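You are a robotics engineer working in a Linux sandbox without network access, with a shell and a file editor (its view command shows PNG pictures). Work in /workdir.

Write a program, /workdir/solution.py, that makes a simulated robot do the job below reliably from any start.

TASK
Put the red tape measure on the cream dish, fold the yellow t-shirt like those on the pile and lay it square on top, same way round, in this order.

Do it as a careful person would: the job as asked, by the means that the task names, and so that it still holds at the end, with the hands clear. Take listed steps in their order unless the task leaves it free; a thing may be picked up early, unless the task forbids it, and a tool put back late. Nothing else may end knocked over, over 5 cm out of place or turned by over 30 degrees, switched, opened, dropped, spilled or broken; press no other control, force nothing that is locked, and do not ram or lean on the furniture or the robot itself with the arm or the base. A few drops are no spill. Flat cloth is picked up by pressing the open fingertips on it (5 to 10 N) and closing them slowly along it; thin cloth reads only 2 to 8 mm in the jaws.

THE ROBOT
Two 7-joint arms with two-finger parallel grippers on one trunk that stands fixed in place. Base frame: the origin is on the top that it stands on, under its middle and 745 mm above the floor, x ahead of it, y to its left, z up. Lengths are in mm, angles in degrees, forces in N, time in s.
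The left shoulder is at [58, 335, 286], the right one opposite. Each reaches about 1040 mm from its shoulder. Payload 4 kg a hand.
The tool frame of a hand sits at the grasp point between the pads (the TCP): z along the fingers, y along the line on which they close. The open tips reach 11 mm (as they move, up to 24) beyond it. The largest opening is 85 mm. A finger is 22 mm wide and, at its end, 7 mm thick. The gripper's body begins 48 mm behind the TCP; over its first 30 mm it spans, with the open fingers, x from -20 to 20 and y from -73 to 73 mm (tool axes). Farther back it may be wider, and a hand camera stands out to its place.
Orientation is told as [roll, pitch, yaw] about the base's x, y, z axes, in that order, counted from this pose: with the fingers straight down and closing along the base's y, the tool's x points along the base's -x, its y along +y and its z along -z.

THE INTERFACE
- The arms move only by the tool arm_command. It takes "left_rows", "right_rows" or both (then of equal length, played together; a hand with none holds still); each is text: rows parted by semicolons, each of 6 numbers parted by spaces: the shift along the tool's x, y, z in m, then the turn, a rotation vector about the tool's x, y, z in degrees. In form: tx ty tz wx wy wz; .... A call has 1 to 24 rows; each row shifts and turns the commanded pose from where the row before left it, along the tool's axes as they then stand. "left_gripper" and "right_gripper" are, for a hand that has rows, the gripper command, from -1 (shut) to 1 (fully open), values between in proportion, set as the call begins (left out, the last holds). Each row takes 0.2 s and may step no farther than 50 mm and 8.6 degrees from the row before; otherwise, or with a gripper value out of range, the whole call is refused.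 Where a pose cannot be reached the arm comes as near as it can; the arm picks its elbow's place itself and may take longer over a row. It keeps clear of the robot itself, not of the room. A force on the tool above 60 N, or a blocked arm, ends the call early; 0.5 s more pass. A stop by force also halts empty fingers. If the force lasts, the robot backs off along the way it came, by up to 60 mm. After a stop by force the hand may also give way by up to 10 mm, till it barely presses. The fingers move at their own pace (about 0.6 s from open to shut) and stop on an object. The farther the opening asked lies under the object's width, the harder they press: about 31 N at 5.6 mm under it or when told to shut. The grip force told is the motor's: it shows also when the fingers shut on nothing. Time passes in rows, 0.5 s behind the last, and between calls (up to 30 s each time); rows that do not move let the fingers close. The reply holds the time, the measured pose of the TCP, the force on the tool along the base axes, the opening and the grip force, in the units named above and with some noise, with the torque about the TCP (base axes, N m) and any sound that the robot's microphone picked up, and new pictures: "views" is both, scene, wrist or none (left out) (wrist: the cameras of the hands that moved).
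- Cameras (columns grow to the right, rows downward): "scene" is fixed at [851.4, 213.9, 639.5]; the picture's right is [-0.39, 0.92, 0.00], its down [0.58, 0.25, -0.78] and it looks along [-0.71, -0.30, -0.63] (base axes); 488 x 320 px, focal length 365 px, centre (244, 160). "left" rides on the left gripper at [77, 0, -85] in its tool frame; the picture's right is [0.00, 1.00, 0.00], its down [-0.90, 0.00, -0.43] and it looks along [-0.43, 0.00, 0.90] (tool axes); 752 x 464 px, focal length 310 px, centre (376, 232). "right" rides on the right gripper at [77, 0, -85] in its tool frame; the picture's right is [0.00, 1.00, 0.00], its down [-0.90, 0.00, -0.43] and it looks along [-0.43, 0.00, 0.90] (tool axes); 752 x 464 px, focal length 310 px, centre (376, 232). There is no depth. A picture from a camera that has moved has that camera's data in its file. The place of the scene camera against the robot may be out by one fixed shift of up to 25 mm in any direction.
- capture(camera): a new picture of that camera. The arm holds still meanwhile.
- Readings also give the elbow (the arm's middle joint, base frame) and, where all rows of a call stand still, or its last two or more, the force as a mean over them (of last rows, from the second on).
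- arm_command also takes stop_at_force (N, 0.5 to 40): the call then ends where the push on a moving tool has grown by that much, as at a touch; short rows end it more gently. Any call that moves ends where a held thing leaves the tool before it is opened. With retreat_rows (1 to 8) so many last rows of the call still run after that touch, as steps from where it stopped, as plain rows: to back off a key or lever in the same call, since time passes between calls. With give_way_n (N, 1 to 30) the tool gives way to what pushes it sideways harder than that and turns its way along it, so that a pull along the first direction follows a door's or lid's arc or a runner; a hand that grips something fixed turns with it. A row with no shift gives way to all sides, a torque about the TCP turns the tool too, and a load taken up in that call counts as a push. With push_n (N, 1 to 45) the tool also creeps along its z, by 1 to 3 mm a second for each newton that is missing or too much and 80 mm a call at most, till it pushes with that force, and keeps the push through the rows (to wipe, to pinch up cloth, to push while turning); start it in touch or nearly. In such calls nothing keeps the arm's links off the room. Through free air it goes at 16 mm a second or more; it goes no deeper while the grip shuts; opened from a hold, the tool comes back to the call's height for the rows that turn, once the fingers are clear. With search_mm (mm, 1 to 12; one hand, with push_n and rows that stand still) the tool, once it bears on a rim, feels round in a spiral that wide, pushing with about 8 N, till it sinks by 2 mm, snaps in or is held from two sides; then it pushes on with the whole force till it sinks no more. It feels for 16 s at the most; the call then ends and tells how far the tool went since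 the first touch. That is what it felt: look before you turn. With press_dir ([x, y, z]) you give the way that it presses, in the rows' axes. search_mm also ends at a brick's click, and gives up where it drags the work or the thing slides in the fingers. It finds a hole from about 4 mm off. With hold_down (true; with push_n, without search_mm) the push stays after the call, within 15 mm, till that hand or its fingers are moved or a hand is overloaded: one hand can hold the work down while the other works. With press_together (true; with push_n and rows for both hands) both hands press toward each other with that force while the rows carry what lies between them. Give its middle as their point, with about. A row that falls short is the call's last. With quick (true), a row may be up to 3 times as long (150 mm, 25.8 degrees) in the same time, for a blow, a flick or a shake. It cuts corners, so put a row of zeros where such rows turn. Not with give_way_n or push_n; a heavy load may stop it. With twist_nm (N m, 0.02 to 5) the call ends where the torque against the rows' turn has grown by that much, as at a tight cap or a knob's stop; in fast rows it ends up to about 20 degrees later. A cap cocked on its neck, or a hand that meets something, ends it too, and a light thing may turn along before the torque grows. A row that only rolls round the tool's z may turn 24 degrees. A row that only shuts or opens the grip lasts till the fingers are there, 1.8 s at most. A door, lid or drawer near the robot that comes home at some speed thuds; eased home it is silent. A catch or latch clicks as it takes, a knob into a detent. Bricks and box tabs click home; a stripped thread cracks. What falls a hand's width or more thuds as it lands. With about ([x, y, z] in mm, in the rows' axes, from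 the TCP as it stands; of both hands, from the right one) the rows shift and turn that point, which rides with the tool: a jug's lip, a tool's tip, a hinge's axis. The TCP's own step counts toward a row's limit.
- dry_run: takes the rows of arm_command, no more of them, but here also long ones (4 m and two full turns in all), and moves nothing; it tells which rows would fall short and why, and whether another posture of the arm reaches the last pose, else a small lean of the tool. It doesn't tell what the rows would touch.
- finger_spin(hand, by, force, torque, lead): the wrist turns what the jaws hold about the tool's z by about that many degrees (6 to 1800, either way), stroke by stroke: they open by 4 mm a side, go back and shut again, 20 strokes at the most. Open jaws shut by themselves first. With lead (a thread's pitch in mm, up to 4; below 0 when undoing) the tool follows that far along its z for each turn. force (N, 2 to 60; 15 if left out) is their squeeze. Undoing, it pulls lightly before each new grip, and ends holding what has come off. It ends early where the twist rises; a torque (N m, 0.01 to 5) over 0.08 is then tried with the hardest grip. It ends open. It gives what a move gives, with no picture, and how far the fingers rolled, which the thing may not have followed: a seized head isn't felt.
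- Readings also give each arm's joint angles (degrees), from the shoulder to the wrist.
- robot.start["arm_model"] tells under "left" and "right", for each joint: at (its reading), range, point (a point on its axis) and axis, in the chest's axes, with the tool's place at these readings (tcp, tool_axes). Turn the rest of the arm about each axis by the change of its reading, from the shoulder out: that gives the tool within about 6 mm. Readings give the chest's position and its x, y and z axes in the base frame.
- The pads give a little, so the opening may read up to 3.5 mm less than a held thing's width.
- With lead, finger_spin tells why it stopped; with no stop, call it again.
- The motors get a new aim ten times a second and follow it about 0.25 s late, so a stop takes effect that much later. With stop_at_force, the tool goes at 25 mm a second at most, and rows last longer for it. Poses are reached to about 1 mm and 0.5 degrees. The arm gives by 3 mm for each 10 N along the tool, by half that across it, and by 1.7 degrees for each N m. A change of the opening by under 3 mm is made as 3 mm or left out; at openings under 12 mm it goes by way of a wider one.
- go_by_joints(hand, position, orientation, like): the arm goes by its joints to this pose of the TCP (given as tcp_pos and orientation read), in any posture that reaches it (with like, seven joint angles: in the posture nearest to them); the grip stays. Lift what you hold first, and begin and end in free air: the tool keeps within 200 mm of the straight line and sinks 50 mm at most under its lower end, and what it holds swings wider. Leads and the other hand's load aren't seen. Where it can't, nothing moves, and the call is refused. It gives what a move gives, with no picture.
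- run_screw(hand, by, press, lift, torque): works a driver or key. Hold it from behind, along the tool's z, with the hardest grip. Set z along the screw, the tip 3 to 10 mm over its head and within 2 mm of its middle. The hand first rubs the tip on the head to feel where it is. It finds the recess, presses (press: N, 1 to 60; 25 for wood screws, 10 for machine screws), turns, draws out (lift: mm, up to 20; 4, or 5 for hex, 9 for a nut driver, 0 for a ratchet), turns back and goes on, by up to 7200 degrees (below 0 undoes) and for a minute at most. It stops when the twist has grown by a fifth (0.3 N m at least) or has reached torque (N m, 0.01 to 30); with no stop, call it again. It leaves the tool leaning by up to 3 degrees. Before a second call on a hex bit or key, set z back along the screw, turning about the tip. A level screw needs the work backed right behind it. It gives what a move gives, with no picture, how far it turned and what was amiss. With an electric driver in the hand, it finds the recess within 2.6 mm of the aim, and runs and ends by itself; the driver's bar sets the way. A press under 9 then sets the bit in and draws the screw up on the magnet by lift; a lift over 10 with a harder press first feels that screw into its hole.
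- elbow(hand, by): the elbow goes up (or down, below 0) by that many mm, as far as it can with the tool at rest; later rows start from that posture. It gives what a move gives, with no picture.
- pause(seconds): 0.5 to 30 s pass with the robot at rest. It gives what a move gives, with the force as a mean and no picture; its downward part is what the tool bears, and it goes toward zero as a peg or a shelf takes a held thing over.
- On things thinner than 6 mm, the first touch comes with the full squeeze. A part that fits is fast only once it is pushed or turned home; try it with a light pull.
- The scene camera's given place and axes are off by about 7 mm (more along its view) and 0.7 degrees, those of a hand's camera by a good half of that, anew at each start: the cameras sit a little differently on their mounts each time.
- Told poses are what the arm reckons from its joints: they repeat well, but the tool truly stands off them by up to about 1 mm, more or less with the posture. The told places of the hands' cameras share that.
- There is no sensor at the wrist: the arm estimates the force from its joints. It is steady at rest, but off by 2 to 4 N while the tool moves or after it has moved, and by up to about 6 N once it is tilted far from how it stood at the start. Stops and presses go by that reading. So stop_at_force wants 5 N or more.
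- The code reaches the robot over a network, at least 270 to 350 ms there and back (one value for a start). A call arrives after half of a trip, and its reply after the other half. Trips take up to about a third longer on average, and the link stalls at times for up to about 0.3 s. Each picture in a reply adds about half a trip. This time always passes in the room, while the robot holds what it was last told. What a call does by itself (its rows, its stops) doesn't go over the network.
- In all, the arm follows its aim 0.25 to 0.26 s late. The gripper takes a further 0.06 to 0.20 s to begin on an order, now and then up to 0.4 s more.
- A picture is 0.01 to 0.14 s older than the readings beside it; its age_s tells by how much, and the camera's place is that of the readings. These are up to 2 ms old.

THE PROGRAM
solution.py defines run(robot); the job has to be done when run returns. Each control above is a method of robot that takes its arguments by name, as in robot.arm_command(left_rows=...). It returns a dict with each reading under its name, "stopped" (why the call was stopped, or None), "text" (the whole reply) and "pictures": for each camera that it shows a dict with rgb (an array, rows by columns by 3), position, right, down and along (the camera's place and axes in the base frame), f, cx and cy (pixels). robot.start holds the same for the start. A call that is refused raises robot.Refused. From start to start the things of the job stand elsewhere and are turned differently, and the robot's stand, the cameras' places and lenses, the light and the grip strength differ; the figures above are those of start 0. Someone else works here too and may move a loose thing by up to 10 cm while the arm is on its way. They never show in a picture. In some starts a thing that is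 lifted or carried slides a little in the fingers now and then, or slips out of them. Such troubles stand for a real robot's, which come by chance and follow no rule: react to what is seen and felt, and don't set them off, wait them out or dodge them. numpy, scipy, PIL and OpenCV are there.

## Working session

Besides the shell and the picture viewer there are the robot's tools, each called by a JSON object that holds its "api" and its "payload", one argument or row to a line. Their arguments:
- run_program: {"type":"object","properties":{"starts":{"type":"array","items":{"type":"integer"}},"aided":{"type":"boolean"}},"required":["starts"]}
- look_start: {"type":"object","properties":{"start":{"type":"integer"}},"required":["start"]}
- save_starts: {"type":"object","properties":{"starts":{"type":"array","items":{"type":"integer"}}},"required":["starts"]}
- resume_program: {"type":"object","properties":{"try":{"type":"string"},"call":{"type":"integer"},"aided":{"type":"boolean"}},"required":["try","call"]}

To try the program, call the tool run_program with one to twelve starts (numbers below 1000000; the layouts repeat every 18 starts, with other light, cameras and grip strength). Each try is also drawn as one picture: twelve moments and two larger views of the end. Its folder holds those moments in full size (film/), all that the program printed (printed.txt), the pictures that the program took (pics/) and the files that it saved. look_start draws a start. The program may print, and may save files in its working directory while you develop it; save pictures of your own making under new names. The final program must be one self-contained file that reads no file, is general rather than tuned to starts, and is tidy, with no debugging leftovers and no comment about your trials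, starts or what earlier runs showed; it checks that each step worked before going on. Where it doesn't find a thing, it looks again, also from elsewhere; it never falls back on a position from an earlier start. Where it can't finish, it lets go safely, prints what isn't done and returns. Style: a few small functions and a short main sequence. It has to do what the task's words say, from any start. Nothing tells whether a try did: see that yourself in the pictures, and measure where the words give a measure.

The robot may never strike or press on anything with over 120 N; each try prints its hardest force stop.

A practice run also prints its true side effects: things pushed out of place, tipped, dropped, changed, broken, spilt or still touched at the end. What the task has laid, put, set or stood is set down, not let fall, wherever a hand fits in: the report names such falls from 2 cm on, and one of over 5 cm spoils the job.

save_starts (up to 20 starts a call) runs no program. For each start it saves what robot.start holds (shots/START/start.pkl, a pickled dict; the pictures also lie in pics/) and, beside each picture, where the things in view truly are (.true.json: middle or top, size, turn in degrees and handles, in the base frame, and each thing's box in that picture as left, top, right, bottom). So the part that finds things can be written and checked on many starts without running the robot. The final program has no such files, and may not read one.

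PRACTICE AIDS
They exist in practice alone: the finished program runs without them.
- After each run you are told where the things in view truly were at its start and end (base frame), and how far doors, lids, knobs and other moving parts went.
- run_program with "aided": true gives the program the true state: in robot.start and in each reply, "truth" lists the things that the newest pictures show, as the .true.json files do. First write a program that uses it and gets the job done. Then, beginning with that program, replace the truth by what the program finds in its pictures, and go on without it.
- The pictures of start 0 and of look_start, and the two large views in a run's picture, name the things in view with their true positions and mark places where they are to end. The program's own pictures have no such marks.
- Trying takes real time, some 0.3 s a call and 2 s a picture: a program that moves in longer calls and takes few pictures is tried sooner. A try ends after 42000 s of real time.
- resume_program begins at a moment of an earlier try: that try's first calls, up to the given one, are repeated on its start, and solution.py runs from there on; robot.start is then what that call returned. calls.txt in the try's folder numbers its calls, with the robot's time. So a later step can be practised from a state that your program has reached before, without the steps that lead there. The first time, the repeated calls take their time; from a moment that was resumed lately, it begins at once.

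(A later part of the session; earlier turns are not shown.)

```bash
cd /workdir/dev && cat parts/e_cloth.py; cat x5.txt; cat mk.sh; cat mkv.sh; cat build.sh
```

```text
# ---------------------------------------------------------------- handling cloth
# A grip is a frame on the cloth's edge that points out of the cloth.

HOVER, PRESS, TIP_BITE = 190, 9, 32
# A stroke's stations: how far on and how far up.
EDGE_STROKE = ((18, 4), (40, 15), (45, 100))
FLAP_STROKE = ((16, 18), (50, 12), (80, 4), (84, 100))


def pinch_pose(grip, bite):
    return pose(place(grip, (0, -bite)), 0, grip[2] + 90)


def roomy(table, grip, bite):
    """The grip on a tip of cloth, swung round the inner finger until the outer one has room on the table."""
    swung = {turn: shifted(shifted(grip, (0, -bite), turn), (0, bite)) for turn in (0, 25, -25, 50, -50, 75, -75)}
    return swung[max(swung, key=lambda turn: min(table.room(place(swung[turn], (0, 20))), 50) - abs(turn) / 20)]


def half_turns(paths):
    """The paths with each hand either way round, turning as little as it can against the line between the hands."""
    paths = {hand: np.array(path) for hand, path in paths.items()}
    line = wrap(heading(paths[LEFT] - paths[RIGHT]) - 90) if len(paths) == 2 else 0
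    for hand, path in paths.items():
        path[:, 3] = line + np.unwrap(path[:, 3] - line, period=180)
    choices = [[path + pose((0, 0), 0, easy_yaw(hand, path.mean(0), path[:, 3].mean() + turn) - path[:, 3].mean()) for turn in (0, 180)]
               for hand, path in paths.items()]
    return [dict(zip(paths, choice)) for choice in product(*choices)]


def beside_pile(table, outlines):
    points = np.vstack([np.empty((0, 2)), *outlines])
    points = points[clearance(points, table.things["pile"]) > 20]
    if not len(points):
        raise Setback("no cloth under the hand")
    return points


def sight(arms, grips, yaws, height):
    """The grips, moved along their headings to where each hand's own camera finds the edge; farther in near the trunk or after a miss."""
    arms.approach({hand: pose(grip, HOVER, yaws[hand]) for hand, grip in grips.items()})
    edges = {hand: edge_near(beside_pile(arms.table, [outline for outline, _ in arms.view(hand).cloths(height)]), grip)
             for hand, grip in grips.items()}
    return {hand: shifted(edge, (0, np.clip(clearance(edge, FEET) - 72, -14, -6 * min(arms.misses, 2)))) for hand, edge in edges.items()}


def pinch(arms, grips, yaws, bite, thickness=2, brush=0):
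    """One finger pins the cloth while the other slides up to it over the table and takes all its layers.

    Coming down, the inner finger can brush a raised edge outward, so that it ends between the two.
    """
    def jaws(hand, width, height=0):
        tilt = -vec(grips[hand][2]) * min(np.degrees(np.arctan2(thickness, width + 7)), 2.5 * thickness)
        return pose(place(grips[hand], (0, width / 2 - bite - min(brush, height))), thickness / 2 + height, yaws[hand], tilt)

    spare = np.clip(min(arms.table.room(grip[:2]) for grip in grips.values()) - 16, 9, 20)
    widths = np.r_[np.linspace(min(bite + spare, 83), 26, 2 + (bite > 27)), 0]
    shut = keyframes({hand: [jaws(hand, thickness)] for hand in grips}, arms.poses)[0]
    leans = settle(shut, grips, shut[:, 4:])[0] - shut
    arms.move({hand: [jaws(hand, widths[0], height) + leans[hand] for height in (90, 28, 14, 7, 1)] for hand in grips}, widths[0])
    arms.stay(grips, 3, push_n=PRESS)
    for wider, width in zip(widths, widths[1:]):
        steps = {hand: arms.poses[hand] + np.linspace(0, jaws(hand, max(width, thickness)) - jaws(hand, wider), 2) for hand in grips}
        arms.send({hand: rows(step) + [STILL] for hand, step in steps.items()}, width, push_n=PRESS)
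    arms.holding.update(grips)
    if any(arms.read(hand, "gripper_width") < 0.7 for hand in grips):
        arms.misses += 1
        raise Setback("the fingers shut on nothing")
    arms.misses = 0


def grasp(arms, grips, paths, bite, thickness=2, brush=0, fixed=False):
    """Pinches the cloth with the hands turned to suit the paths that follow, and returns those paths."""
    paths = arms.easiest(half_turns({hand: [pinch_pose(grip, bite), *paths[hand]] for hand, grip in grips.items()}))
    yaws = {hand: path[0, 3] for hand, path in paths.items()}
    edges = sight(arms, grips, yaws, thickness + 3)
    taken = grips if fixed else edges
    pinch(arms, taken, yaws, bite, thickness, brush)
    fading = np.linspace(1, 0, len(next(iter(paths.values()))))[:, None] ** 2
    return {hand: (path + fading * pose(taken[hand] - grips[hand], 0, 0))[1:] for hand, path in paths.items()}


def within_reach(paths, anchor):
    """The paths, drawn toward the station with that index wherever a hand would have to lean too far; the hands keep their gap."""
    def lean_cost(hand, station):
        upright = keyframes({hand: [pose(station, station[2], station[3])]}, [parked(1 - hand, (0, -1000 * SIDE[hand]), 80)] * 2)
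        return settle(upright[0], [hand], np.zeros(4))[1]

    keys = np.stack(list(paths.values()), 1)
    for key in keys:
        gap = norm((key[0] - key[-1])[:2])
        for hand, own, other, goal in zip(paths, key, key[::-1], keys[anchor]):
            while norm((goal - own)[:2]) > 10 and lean_cost(hand, own) > 25:
                own[:2] += 5 * unit((goal - own)[:2])
                other[:2] = own[:2] + gap * unit((other - own)[:2])
    return dict(zip(paths, keys.transpose(1, 0, 2)))


def lay(arms, paths, way=None, stroke=EDGE_STROKE):
    """Carries the held cloth along the paths, lets go at their end and strokes down what stood between the fingers."""
    arms.move(paths, step=36)
    arms.holding.clear()
    arms.stay(paths, 1, 28)
    strokes = {}
    for hand, path in paths.items():
        here, onward = arms.poses[hand], vec(heading(path[-1] - path[-3]) if way is None else way)
        strokes.update(within_reach({hand: [here + pose(out * onward, up, 0) for out, up in ((0, 0), *stroke)]}, 0))
    try:
        arms.move(part(strokes, 1))
    except Setback:
        let_go(arms)


def share_out(grips, paths, first_hands=(LEFT, RIGHT)):
    """Two grips and their paths, each given to the hand that it suits."""
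    spots = np.stack([np.vstack([grip[:2], np.array(path)[:, :2]]) for grip, path in zip(grips, paths)], 1)
    first = min(first_hands, key=lambda hand: awkwardness(spots[:, ::SIDE[hand]]).sum())
    return dict(zip((first, 1 - first), grips)), dict(zip((first, 1 - first), paths))


def sweep(frame, across, hang, slack=0):
    """The path that lays hanging cloth out behind a hand, as far as the frame's x axis and back by the slack."""
    stations = ((hang + 70, hang + 25), (hang - 20, hang - 55), (0, 20 + slack) if slack else (62, 22), (slack, 6))
    return [pose(place(frame, (across, -back)), height, frame[2] + 90) for back, height in stations]


def arc(start, end, yaw, rise, top):
    """The path that turns a flap over from one spot to another."""
    return [pose(start + (end - start) * (1 - np.cos(angle)) / 2, 3 + rise * norm(end - start) / 2 * np.sin(angle) + top * min(angle, 1), yaw)
            for angle in np.linspace(0, np.pi, 15)[1:]]


def let_go(arms):
    """Sets down whatever is held, where there is room if it hangs, and lifts the hands clear."""
    hands = [hand for hand in arms.holding if arms.read(hand, "gripper_width") > 0.7]
    arms.holding.clear()
    with suppress(Setback):
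        if hands and arms.poses[hands, 2].max() > 150:
            spots = arms.table.spots(30)
            spot = spots[np.argmax(arms.table.room(spots) - sum(remoteness(hand, spots) for hand in hands))]
            shift = pose(spot - arms.poses[hands, :2].mean(0), 0, 0)
            arms.move({hand: [arms.raised(hand, 420) + shift if hand in hands else parked(hand, spot)] for hand in (LEFT, RIGHT)})
        if hands:
            arms.move({hand: [arms.raised(hand, min(arms.poses[hand, 2], 90))] for hand in hands})
            arms.move({hand: [arms.raised(hand, min(arms.poses[hand, 2], 20))] for hand in hands}, stop_at_force=6)
    for hand in np.argsort(-arms.poses[:, 2]):
        with suppress(Setback):
            arms.move({hand: [arms.poses[hand] + pose((0, 0), 4, 0)]})
            arms.stay([hand], 1, min(WIDE_OPEN, arms.read(hand, "gripper_width") + 25))
            rise = max(20, 150 - arms.poses[hand, 2])
            arms.move({hand: [arms.poses[hand] + pose(aside, rise, 0) for aside in ((0, 0), (40, 50 * SIDE[hand]))]})


OPENING,SNAP,EARLY=28,0,1
V=hook.variant(); globals().update(V); open("log.txt","a").write("!! %s\n"%V)
def xp(job):
    arms=job.arms; r=arms.robot; job.top0=job.top0 or {'centre':[*place(job.pile,(0,108)),0]}; r.truth.setdefault('folded yellow t-shirt',job.top0); r.truth.setdefault('yellow t-shirt',{})
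    res=lambda:hook.result(globals(),job)
    if SNAP: res()
    if EARLY: arms.stay([0,1],1,28)
    st={h:within_reach({h:[arms.poses[h]+pose(-o*vec(job.pile[2]),u,0) for o,u in ((0,0),*FLAP_STROKE)]},0)[h] for h in (0,1)}
    if SNAP:
        for i in range(1,len(FLAP_STROKE)+1): arms.move(part(st,i,i+1),OPENING); res()
    else: arms.move(part(st,1),OPENING)
    arms.look(place(job.pile,(0,108)),380); res()
    if not SNAP: globals().update(SIDEVIEW=0); finish_pile(job)
# mk.sh 'args for hook.wrap' -> solution.py with dev wrapper
bash /workdir/dev/build.sh; cp /workdir/dev/sol.py /workdir/solution.py
printf '\n\nimport sys; sys.path.insert(0, "/workdir/dev"); import hook\n%s\nrun = hook.wrap(globals(), %s)\n' "$2" "$1" >> /workdir/solution.py
bash /workdir/dev/mk.sh "${1:-limit=700, real=3500, stop=lambda n,job: n==\"unfold\" and len(job.stages)>2}" 'V=hook.variant(); globals().update(V); open("log.txt","a").write("!! %s\n"%list(V.values()))'
cat /workdir/dev/parts/[a-z]_*.py > /workdir/dev/sol.py
```

```bash
cd /workdir/dev && cat hook.py; cat res.sh; bash res.sh 044; bash res.sh 046; bash res.sh 045
```

```text
# dev wrapper: logs calls and steps to log.txt, pickles job state (s<call>.pkl) at step boundaries
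import sys, time, pickle, traceback, functools, os
import numpy as np
I=lambda a:np.round(np.asarray(a,float)).astype(int).tolist()
class Stop(BaseException): pass
class Spy:
    def __init__(s,r,G,n=0): s.r=r; s.start=r.start; s.Refused=r.Refused; s.n=n; s.t0=time.time(); s.G=G; s.truth={}; s.note(r.start); s.time=0; s.npic=0
    def note(s,r):
        new={}
        for t in r.get('truth') or []:
            if t['name'] not in new or t['centre'][2]>new[t['name']]['centre'][2]: new[t['name']]=t
        s.truth.update(new)
    def __getattr__(s,name):
        def call(**kw):
            try: r=getattr(s.r,name)(**kw)
            except s.Refused as e: print('REFUSED',name,e); s.n+=1; raise
            s.n+=1; s.note(r); s.time=r.get('time_s',s.time)
            if name=='capture':
                s.npic+=1; print(f"  {s.n} pic#{s.npic} {kw['camera']}"); return r
            hs=[h for h in ('left','right') if h+'_rows' in kw or kw.get('hand')==h]
            print(f"  {s.n} t={r['time_s']:.0f}",'' if name=='arm_command' else name,*(f"{h[0]}:{I(r[h+'_tcp_pos'])}{I(r[h+'_orientation'])} F{I(r[h+'_wrist_force'])}{' z%.1f'%r[h+'_tcp_pos'][2] if 'push_n' in kw else ''} w{r[h+'_gripper_width']} q{I(np.array(r[h+'_joint angles'])[[0,1,2,6]])}".replace(', ',',') for h in hs),*(k for k in kw if k in('push_n','stop_at_force')),('STOP '+r['stopped'][:170]) if r['stopped'] else '',*('NOTE '+t[:260] for t in r['text'].split('\n') if 'reach' in t or 'sound' in t or 'heard' in t))
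            return r
        return call
def state(job):
    d={k:v for k,v in vars(job).items() if k not in('arms','views','table','shirt')}
    return dict(job=d,table=dict(vars(job.table)),shirt=tuple(job.shirt) if job.shirt else None,truth=getattr(job.arms.robot,'truth',{}))
def restore(G,job,st):
    vars(job).update(st['job']); vars(job.table).update(st['table']); job.shirt=G['Shirt'](*st['shirt']) if st['shirt'] else None
def instrument(G,save=True):
    def trace(name,after=None):
        f=G[name]
        @functools.wraps(f)
        def g(*a,**k):
            job=a[0]; r=job.arms.robot
            if not after:
                print(f'== {name} call {r.n} t={r.time:.0f} real={time.time()-r.t0:.0f}')
                if save: pickle.dump(state(job),open(f's{r.n:03d}_{name}.pkl','wb'))
                if G.get('_stop') and G['_stop'](name,job): raise Stop()
            out=f(*a,**k)
            if after: after(job,out,a)
            return out
        G[name]=g
    def exam(job,out,a):
        r=job.arms.robot; t=r.truth.get('yellow t-shirt',{}); sh=job.shirt
        ag=G['fit'](job.table,sh.outline,G['SHAPES'][sh.stage],[sh.frame[2]])[1] if sh.stage in G['SHAPES'] else 0
        print('-> shirt',sh.stage,I(sh.frame),'agree %.2f hem %.1f area %.0f'%(ag,G['find_hem'](sh.outline,sh.frame[2])[1],G['area'](sh.outline)/1000),'open',t.get('lies_open'),'pic#%d'%r.npic,str(I(G['local'](sh.frame,np.array(t['own_corners'])))).replace(' ','') if 'own_corners' in t and sh.stage!='crumpled' else '')
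        if save: pickle.dump(dict(state(job),npic=r.npic),open(f'e{r.n:03d}.pkl','wb'))
    for n in G['_steps']:
        if n in G: trace(n)
    trace('examine',exam)
    trace('site',lambda job,out,a:print('-> site',a[1].__name__,I(out[0]),'%.1f'%out[1]))
    trace('feel_table',lambda job,out,a:print('-> table z %.1f'%job.table.z,I(G['heading'](job.table.normals)),I(job.table.distances),job.arms.robot.truth.get('cream dish',{}).get('foot_top_z')))
    def loc(job,out,a):
        t=job.arms.robot.truth.get({'d':'cream dish','p':'folded yellow t-shirt','t':'red tape measure'}[a[2][0]])
        print('-> found',a[2],I(out),'err',t and I(out[:2]-t['centre'][:2]))
    trace('locate',loc)
    trace('calibrate',lambda job,out,a:print('-> calib',np.round(job.table.camera_shifts[a[1]],1)))
    trace('lay_on_pile',lambda job,out,a:'yellow t-shirt' in job.arms.robot.truth and (job.arms.look(G['place'](job.pile,(0,108)),380),result(G,job)))
    trace('finish_pile',lambda job,out,a:(result(G,job),print('-> square',out,'pic#%d'%job.arms.robot.npic),G.get('SIDEVIEW',1) and side(G,job)))
    trace('shoulders_shift',lambda job,out,a:print('-> shift',I(G['local'](a[1],a[1][:2]+out)),'pic#%d'%job.arms.robot.npic))
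    trace('locate_pile',lambda job,out,a:setattr(job,'top0',job.arms.robot.truth.get('folded yellow t-shirt')))
    trace('dish_parking',lambda job,out,a:print('-> parking',I(job.dish),I(out)))
STEPS='survey move_tape slide_dish unfold lay_by_sleeves lay_flat make_room fold_side fold_in_half lay_on_pile finish_pile'.split()
def wrap(G,stop=None,resume=None,limit=900,real=3300):
    main=G['run']; G['_steps']=STEPS; G['_stop']=lambda n,job:((job.arms.robot.time>limit or time.time()-job.arms.robot.t0>real) and not job.arms.holding) or (stop and stop(n,job))
    def run(robot):
        out=sys.stdout; sys.stdout=open('log.txt','a',buffering=1); instrument(G)
        try:
            if resume:
                path,f=resume; job=G['Job'](Spy(robot,G,int(os.path.basename(path)[1:4]))); restore(G,job,pickle.load(open(path,'rb'))); job.arms.take(robot.start); f(job)
            else: main(Spy(robot,G))
        except Stop: print('STOPPED BY HOOK')
        except Exception: print('CRASH',traceback.format_exc())
        print('END'); sys.stdout=out
    return run
def variant():
    """pops the next line of dev/queue.txt"""
    import fcntl
    with open('/workdir/dev/queue.txt','r+') as f:
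        fcntl.flock(f,fcntl.LOCK_EX); ls=f.read().split('\n'); f.seek(0); f.truncate(); f.write('\n'.join(ls[1:]))
    return eval(ls[0])
def snap(job,cam='scene'):
    r=job.arms.robot; r.capture(camera=cam); t=r.truth['yellow t-shirt']
    print('-> snap pic#%d z hem/sleeve/neck'%r.npic,[round(c[2]) for c in [*t['own_corners'],t['neck']]])
def result(G,job):
    if 'yellow t-shirt' not in job.arms.robot.truth: return
    job.arms.robot.capture(camera='scene'); t=job.arms.robot.truth['yellow t-shirt']; c=G['local'](job.pile,np.array(t['corners']))
    print('-> result box',str(I(c)).replace(' ',''),'neck',I(G['local'](job.pile,np.array(t['neck']))),'own',str(I(G['local'](job.pile,np.array(t['own_corners'])))).replace(' ',''),'top',round(t['top_z']-job.table.z),'under',I(G['local'](job.pile,np.array(job.arms.robot.truth['folded yellow t-shirt']['centre']))-G['local'](job.pile,np.array(job.top0['centre']))),'pic#%d'%job.arms.robot.npic)
def side(G,job):
    opts=[]
    for x in (1,-1):
        for h in (0,1):
            for t in (0,180):
                sp=G['place'](job.pile,(x*175,108+(20 if t==0 else -20))); opts.append({h:[G['pose'](sp,85,G['easy_yaw'](h,sp,job.pile[2]+t),45*x*G['vec'](job.pile[2]+90))]})
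    (h,(p,)),=job.arms.easiest(opts).items()
    try:
        job.arms.approach({h:G['pose'](p,200,p[3])}); job.arms.move({h:[p+[0,0,80,0,0,0],p]}); job.arms.view(h); print('-> side pic#%d'%job.arms.robot.npic); job.arms.move({h:[G['pose'](p,200,p[3])]})
    except G['Setback'] as e: print('side view failed',e)
for d in /workdir/runs/$1_start*; do echo "${d##*start} $(grep -E '^(!!|Set|CRASH|STOPPED|Not done|-> (shift|result|square))' $d/log.txt | sed -E 's/ pic#[0-9]+//; s/-> //; s/, /,/g; s/result box \S+/|/' | cut -c1-120 | tr '\n' ' ')"; done
101 !! [] shift [6,-23] | neck [-8,17] own [[54,16],[-5,25],[62,85],[-28,106]] top 109 under [0,-1] STOPPED BY HOOK 
140 !! [] shift [-11,-16] | neck [4,13] own [[35,23],[-18,38],[50,98],[-18,126]] top 98 under [0,-3] | neck [5,1] own [[31,19],[-21,31],[50,89],[-18,120]] top 77 under [-1,-5] square True 
161 !! [] shift [-9,-3] | neck [-12,18] own [[38,13],[-33,24],[62,109],[-24,102]] top 103 under [0,0] STOPPED BY HOOK 
169 !! [] shift [1,14] STOPPED BY HOOK 
172 !! [] shift [5,6] | neck [-15,34] own [[51,21],[-27,55],[54,80],[-16,112]] top 115 under [1,-4] STOPPED BY HOOK 
186 !! [] shift [0,-19] | neck [0,16] own [[50,18],[-38,33],[50,115],[-55,87]] top 112 under [0,0] STOPPED BY HOOK 
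187 !! [] STOPPED BY HOOK 
205 !! [] Setback: a hand has lost its hold STOPPED BY HOOK 
90 !! [] shift [-4,-21] | neck [-2,46] own [[33,16],[-22,21],[57,100],[-75,96]] top 113 under [0,-1] | neck [7,-8] own [[37,12],[-17,15],[60,85],[-76,81]] top 75 under [0,-3] square False STOPPED BY HOOK 
91 !! [] shift [4,-20] | neck [-2,23] own [[56,27],[-20,33],[60,93],[-41,100]] top 114 under [0,-1] STOPPED BY HOOK 
92 !! [] shift [-4,-16] | neck [-6,-40] own [[24,-28],[-35,-8],[57,30],[-50,51]] top 93 under [1,-2] STOPPED BY HOOK 
93 !! [] shift [8,-17] | neck [-6,10] own [[27,-2],[-35,16],[61,58],[-56,70]] top 111 under [-2,-1] | neck [-5,-25] own [[30,-9],[-33,7],[62,50],[-55,57]] top 72 under [-2,-4] square False STOPPED BY HOOK 
92 !! {'OPENING': 48,'FLAP_STROKE': ((10,20),(50,28),(80,32),(84,100)),'SMOOTH_LEAN': -14} | neck [-7,55] own [[33,17],[-33,34],[57,82],[-51,91]] top 111 under [0,-1] | neck [-6,-13] own [[33,10],[-33,29],[58,68],[-50,84]] top 74 under [0,-3] square False 
92 !! {'SNAP': 1} | neck [-5,69] own [[36,43],[-33,50],[55,79],[-50,87]] top 106 under [0,-4] | neck [-2,58] own [[33,17],[-28,32],[59,68],[-47,77]] top 120 under [1,-2] | neck [0,28] own [[30,-12],[-29,7],[61,43],[-44,63]] top 108 under [1,-2] | neck [1,1] own [[29,-23],[-31,5],[61,40],[-45,63]] top 97 under [1,-2] | neck [0,2] own [[28,-24],[-31,5],[61,40],[-45,63]] top 106 under [1,-2] | neck [0,2] own [[28,-24],[-31,5],[61,40],[-45,63]] top 106 under [1,-2] 
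```

```bash
cd /workdir/dev && cat parts/d_arms.py; R=330 python3 ex.py 5 2.0 044_205:e116,e137,e172,e194,e221; ls /workdir/runs/044_start205 | tr '\n' ' '
```

```text
# ---------------------------------------------------------------- the arms

# The robot's shape as balls (x, y, z, radius): a hand in its own axes from the fingertips, and what is fixed.
HAND_BALLS = np.array([(0, 0, -15, 15), (0, 38, -85, 28), (0, -38, -85, 28), (70, 0, -120, 34),
                       (0, 0, -140, 48), (0, 0, -200, 52), (0, 0, -265, 54), (0, 0, -334, 60)], float)
FIXED_BALLS = np.array([(0, 0, z, 48 if z < 100 else 43) for z in range(20, 900, 40)] +
                       [(60, y, z, 58 if z < 200 else 80) for y in (332, -332) for z in range(40, 300, 62)], float)
ARM_RADII = np.r_[HAND_BALLS[:, 3], np.full(10, 60)]
WRIST, ELBOW = 7, 12
STILL = "0 0 0 0 0 0"
HARMLESS_STOPS = [("stop_at_force", "as much as"), ("push_n", "left the tool")]


def pose(spot, height, yaw, lean=(0, 0)):
    """Where the fingertips are, the yaw, and the way (in degrees) that the fingers point off the vertical."""
    return np.array([spot[0], spot[1], height, yaw, *lean], float)


def parked(hand, other=(0, 0), most=45):
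    """Out of the way, and farther round the more the other hand comes over to this side."""
    swing = SIDE[hand] * np.clip(SIDE[hand] * other[1] / 6 - 10, 15, most)
    return pose(SHOULDERS[hand, :2] + 360 * vec(swing), 340, 180 + swing)


def easy_yaw(hand, spot, yaw, period=360):
    """The yaw, give or take whole periods, that is nearest to the middle of the wrist's range."""
    middle = heading(spot[:2] - SHOULDERS[hand, :2]) + 180
    return middle + wrap(yaw - middle, period)


def tool_axes(poses):
    lean = Rotation.from_rotvec(poses[:, 4:] @ [[0, -1, 0], [1, 0, 0]], degrees=True)
    return (lean * Rotation.from_euler("z", poses[:, 3:4], degrees=True)).as_matrix() @ FINGERS_DOWN


def overlap(balls, radii, others, other_radii):
    gaps = norm(balls[..., None, :] - others[..., None, :, :], axis=-1) - radii[:, None] - other_radii
    return lack(-gaps.min((-1, -2)))


def arm_shape(hand, poses):
    """The arm's balls, elbow up, and by how much each pose overtaxes its joints or meets what is fixed."""
    axes = tool_axes(poses)
    balls = poses[:, None, :3] + HAND_BALLS[:, :3] @ axes.transpose(0, 2, 1)
    wrist = balls[:, -1] - SHOULDERS[hand]
    span, out = norm(wrist, axis=1), unit(wrist)
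    along = np.minimum((UPPER_ARM ** 2 - FOREARM ** 2 + span ** 2) / (2 * span), UPPER_ARM)[:, None]
    elbow = along * out + np.sqrt(UPPER_ARM ** 2 - along ** 2) * unit([0, 0, 1] - out * out[:, 2:])
    forearm = np.einsum("ni,nij->nj", unit(wrist - elbow), axes)
    bend = np.degrees(np.arccos(forearm[:, 2]))
    twist = poses[:, 3] - heading(wrist) - 180
    twist = twist + wrap(heading(forearm) - twist)
    shares = np.arange(1, 6)[:, None] / 5
    links = np.hstack([wrist[:, None] + shares * (elbow - wrist)[:, None], (1 - shares) * elbow[:, None]])
    balls = np.hstack([balls, SHOULDERS[hand] + links])
    joints = lack(span - 712) + lack(262 - span) + lack(160 - norm(wrist[:, :2], axis=1)) + lack(-wrist[:, 0])
    joints += 16 * lack(bend - 110) + 4 * lack(18 - bend) + lack(np.abs(twist) - 140) / 4
    low = lack(HAND_BALLS[1:, 3] + 10 - balls[:, 1:len(HAND_BALLS), 2]).max(1)
    return balls, joints + low + overlap(balls[:, :ELBOW], ARM_RADII[:ELBOW], FIXED_BALLS[:, :3], FIXED_BALLS[:, 3])


def strain(pairs):
    (left, left_strain), (right, right_strain) = arm_shape(LEFT, pairs[:, LEFT]), arm_shape(RIGHT, pairs[:, RIGHT])
    return left_strain + right_strain + overlap(left, ARM_RADII + 6, right, ARM_RADII + 6)


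def settle(pair, hands, first_leans):
    """The two poses with the given hands leant as little as lets the arms take them, and the cost of that."""
    def leant(leans):
        return np.dstack([np.broadcast_to(pair[:, :4], (len(leans), 2, 4)), leans.reshape(-1, 2, 2)])

    def cost(leans):
        change = leans.reshape(-1, 2, 2) - pair[:, 4:]
        one_finger_up = (change * vec(pair[:, 3] + 90)).sum(-1) ** 2 * 20 * np.exp(-pair[:, 2] / 25)
        return ((change ** 2).sum(-1) + one_finger_up).sum(-1) / 100 + 50 * strain(leant(leans))

    if strain(pair[None])[0] < 0.01:
        return pair, 0.0
    free = np.repeat([hand in hands for hand in (LEFT, RIGHT)], 2)
    leans, least = minimise(cost, np.where(free, first_leans.ravel(), pair[:, 4:].ravel()), 8 * free, 4)
    return leant(leans[None])[0], least


def between(start, end, share, hands):
    """Part of the way from one pair of poses to another; if both hands move, the line between them turns evenly."""
    pair = start + share * (end - start)
    if len(hands) == 2:
        lines = np.array([start[LEFT, :2] - start[RIGHT, :2], end[LEFT, :2] - end[RIGHT, :2]])
        weights = np.array([1 - share, share])
        half = weights @ norm(lines, axis=1) / 2 * vec(90 + weights @ wrap(heading(lines) - 90))
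        pair[:, :2] = pair[:, :2].mean(0) + [half, -half]
    return pair


def detour(start, end, hands):
    """Paths from one pair of poses to another that bow out in front of the trunk and the shoulders."""
    pairs = np.array([between(start, end, share, hands) for share in (0, 0.12, 0.35, 0.65, 0.88, 1)])
    limits = [stop[:, 0] + 4 * np.abs(pairs[..., 1] - stop[:, 1]) for stop in (start, end)]
    pairs[..., 0] = np.maximum(pairs[..., 0], np.min(limits, 0).clip(max=250))
    return {hand: pairs[:, hand] for hand in hands}


def part(paths, start, stop=None):
    return {hand: path[start:stop] for hand, path in paths.items()}


def keyframes(paths, others):
    """Each hand's poses, paired with the other hand's."""
    count = len(next(iter(paths.values())))
    return np.stack([paths[hand] if hand in paths else [others[hand]] * count for hand in (LEFT, RIGHT)], 1)


def route(start, paths, step):
    """Pairs of poses along the paths, no farther apart than a row may step."""
    coarse = [start]
    for key in keyframes(paths, start):
        last = coarse[-1]
        key = settle(key, paths, last[:, 4:])[0]
        count = int(max(norm((key - last)[:, :3], axis=1).max() / step, np.abs(key - last)[:, 3].max() / 16)) + 1
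        for share in np.arange(1, count) / count:
            pair = between(last, key, share, paths)
            coarse.append(settle(pair, paths, pair[:, 4:])[0])
        coarse.append(key)
    if strain(np.array(coarse))[2:].max(initial=0) > 6:
        raise Setback("the arms have no way there")
    fine = [start]
    for last, pair in zip(coarse, coarse[1:]):
        change = pair - last
        turn = Rotation.from_matrix(tool_axes(last).transpose(0, 2, 1) @ tool_axes(pair)).magnitude()
        count = int(max(norm(change[:, :3], axis=1).max() / 46, np.degrees(turn).max() / 8.3)) + 1
        fine += [last + change * share for share in np.arange(1, count + 1) / count]
    return np.array(fine)


def rows(poses):
    axes = tool_axes(poses)
    shifts = np.einsum("ni,nij->nj", np.diff(poses[:, :3] - TCP_TO_TIPS * axes[:, :, 2], axis=0), axes[:-1])
    turns = Rotation.from_matrix(axes[:-1].transpose(0, 2, 1) @ axes[1:]).as_rotvec(degrees=True)
    return [" ".join(f"{value:.6f}" for value in row) for row in np.hstack([shifts / 1000, turns])]


class Arms:
    """Both arms. A path is a list of poses, and paths are given as {hand: path}."""

    def __init__(self, robot, table):
        self.robot, self.table, self.reading = robot, table, robot.start
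        self.holding, self.misses = set(), 0
        self.poses = np.array([pose(self.read(hand, "tcp_pos"), 0, 0) for hand in (LEFT, RIGHT)])
        for hand in (LEFT, RIGHT):
            azimuth = heading(self.poses[hand, :2] - SHOULDERS[hand, :2])
            self.poses[hand, 3] = azimuth + 180 - SIDE[hand] * self.read(hand, "joint angles")[6]
        self.take(robot.start)

    def read(self, hand, name):
        return np.array(self.reading[f"{HANDS[hand]}_{name}"], float)

    def take(self, reading):
        self.reading = reading
        for hand in (LEFT, RIGHT):
            turn = Rotation.from_euler("xyz", self.read(hand, "orientation"), degrees=True)
            fingers = turn.apply([0, 0, -1])
            lean = unit(fingers[:2]) * np.degrees(np.arctan2(norm(fingers[:2]), -fingers[2]))
            yaw = heading((Rotation.from_rotvec([-lean[1], lean[0], 0], degrees=True) * turn).apply([1, 0, 0]))
            tips = self.read(hand, "tcp_pos") + TCP_TO_TIPS * fingers
            self.poses[hand] = pose(tips, tips[2] - self.table.z, self.poses[hand, 3] + wrap(yaw - self.poses[hand, 3]), lean)

    def send(self, hand_rows, opening=None, **options):
        for first in range(0, len(next(iter(hand_rows.values()))), 24):
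            call = {f"{HANDS[hand]}_rows": ";".join(own[first:first + 24]) for hand, own in hand_rows.items()}
            if opening is not None and first == 0:
                call.update({f"{HANDS[hand]}_gripper": 2 * opening / WIDE_OPEN - 1 for hand in hand_rows})
            self.take(self.robot.arm_command(**call, **options))
            if any(self.read(hand, "gripper_width") < 0.7 for hand in self.holding):
                raise Setback("a hand has lost its hold")
            if self.reading["stopped"]:
                if any(option in options and words in self.reading["stopped"] for option, words in HARMLESS_STOPS):
                    return
                raise Setback(self.reading["stopped"])
            if "out of reach" in self.reading["text"]:
                raise Setback("an arm fell short")

    def move(self, paths, opening=None, step=45, rest=0, **options):
        pairs = route(self.poses, paths, step)
        self.send({hand: rows(pairs[:, hand]) + [STILL] * rest for hand in paths}, opening, **options)

    def stay(self, hands, count, opening=None, **options):
        self.send({hand: [STILL] * count for hand in hands}, opening, **options)

    def raised(self, hand, height):
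        return pose(self.poses[hand], height, self.poses[hand, 3])

    def unwind(self, hand):
        """Brings the elbow back up, and the shoulder's joints back where they have wound up against each other."""
        angles = self.read(hand, "joint angles")
        balls = arm_shape(hand, self.poses[[hand]])[0][0]
        if abs(angles[2]) > 50 or norm(self.read(hand, "elbow") - balls[ELBOW]) > 50:
            azimuth = heading(balls[WRIST] - SHOULDERS[hand])
            tilt = np.degrees((balls[ELBOW] - SHOULDERS[hand])[:2] @ vec(azimuth) / UPPER_ARM)
            like = np.array([-SIDE[hand] * azimuth, tilt, 0, angles[3], 0, angles[5], angles[6]])
            here = {"position": self.read(hand, "tcp_pos").tolist(), "orientation": self.read(hand, "orientation").tolist()}
            with suppress(self.robot.Refused):
                self.take(self.robot.go_by_joints(hand=HANDS[hand], like=like.tolist(), **here))

    def easiest(self, options):
        """Of several sets of paths, the one that needs the least leaning and travel."""
        def cost(paths):
            first = next(iter(paths.values()))[0]
            keys = keyframes(paths, [self.poses[hand] if hand in self.holding else parked(hand, first) for hand in (LEFT, RIGHT)])
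            keys = keys[np.unique(np.linspace(0, len(keys) - 1, 5).round().astype(int))]
            travel = sum(norm((keys[0, hand] - self.poses[hand])[:4] * [1, 1, 1, 3]) for hand in paths)
            twist = np.abs(keys[..., 3] - heading(keys[..., :2] - SHOULDERS[:, :2]) - 180)[:, list(paths)].max(0)
            leaning = sum(settle(key, paths, key[:, 4:])[1] * (1 if key[:, 2].min() > 0 else 3) for key in keys)
            nearness = lack(230 - norm(keys[:, LEFT, :2] - keys[:, RIGHT, :2], axis=1).min()) / 20
            return leaning + nearness + travel / 2000 + sum(twist / 300 + lack(twist - 100))
        return min(options, key=cost)

    def approach(self, poses, opening=WIDE_OPEN):
        """Brings empty hands to poses in free air, and an idle hand out of their way."""
        empty = [hand for hand in (LEFT, RIGHT) if hand not in self.holding]
        start, end = self.poses.copy(), self.poses.copy()
        for hand in empty:
            start[hand] = self.raised(hand, max(start[hand, 2], 130))
            end[hand] = poses[hand] if hand in poses else parked(hand, *poses.values())
        paths = detour(start, end, empty)
        swing = np.abs(heading(end[:, :2] - SHOULDERS[:, :2]) - heading(start[:, :2] - SHOULDERS[:, :2])).max()
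        for leg in np.split(np.arange(6), [3, 4][:int(swing // 40)]):
            self.move({hand: path[leg] for hand, path in paths.items()}, opening)
            for hand in empty:
                self.unwind(hand)

    def view(self, hand):
        return View(self.robot.capture(camera=HANDS[hand])["pictures"][HANDS[hand]], hand, self.table)

    def look(self, spot, height=330):
        """A view of the spot from straight above, or from as near to that as the robot's own body allows."""
        spot = np.array(spot[:2], float)
        while clearance(spot, FEET) < 95 or spot[0] < 90:
            spot[0] += 10
        options = [{hand: [pose(spot, height, easy_yaw(hand, spot, yaw))]}
                   for hand in (LEFT, RIGHT) if hand not in self.holding for yaw in range(0, 360, 45)]
        (hand, path), = self.easiest(options).items()
        self.approach({hand: path[0]})
        return self.view(hand)


calls.txt e027.pkl e116.pkl e137.pkl e172.pkl e194.pkl e221.pkl film film.png log.txt pics printed.txt s000_survey.pkl s055_move_tape.pkl s076_unfold.pkl s100_lay_by_sleeves.pkl s116_lay_flat.pkl s137_unfold.pkl s158_lay_by_sleeves.pkl s181_lay_by_sleeves.pkl s205_lay_by_sleeves.pkl s221_unfold.pkl solution.py 
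```

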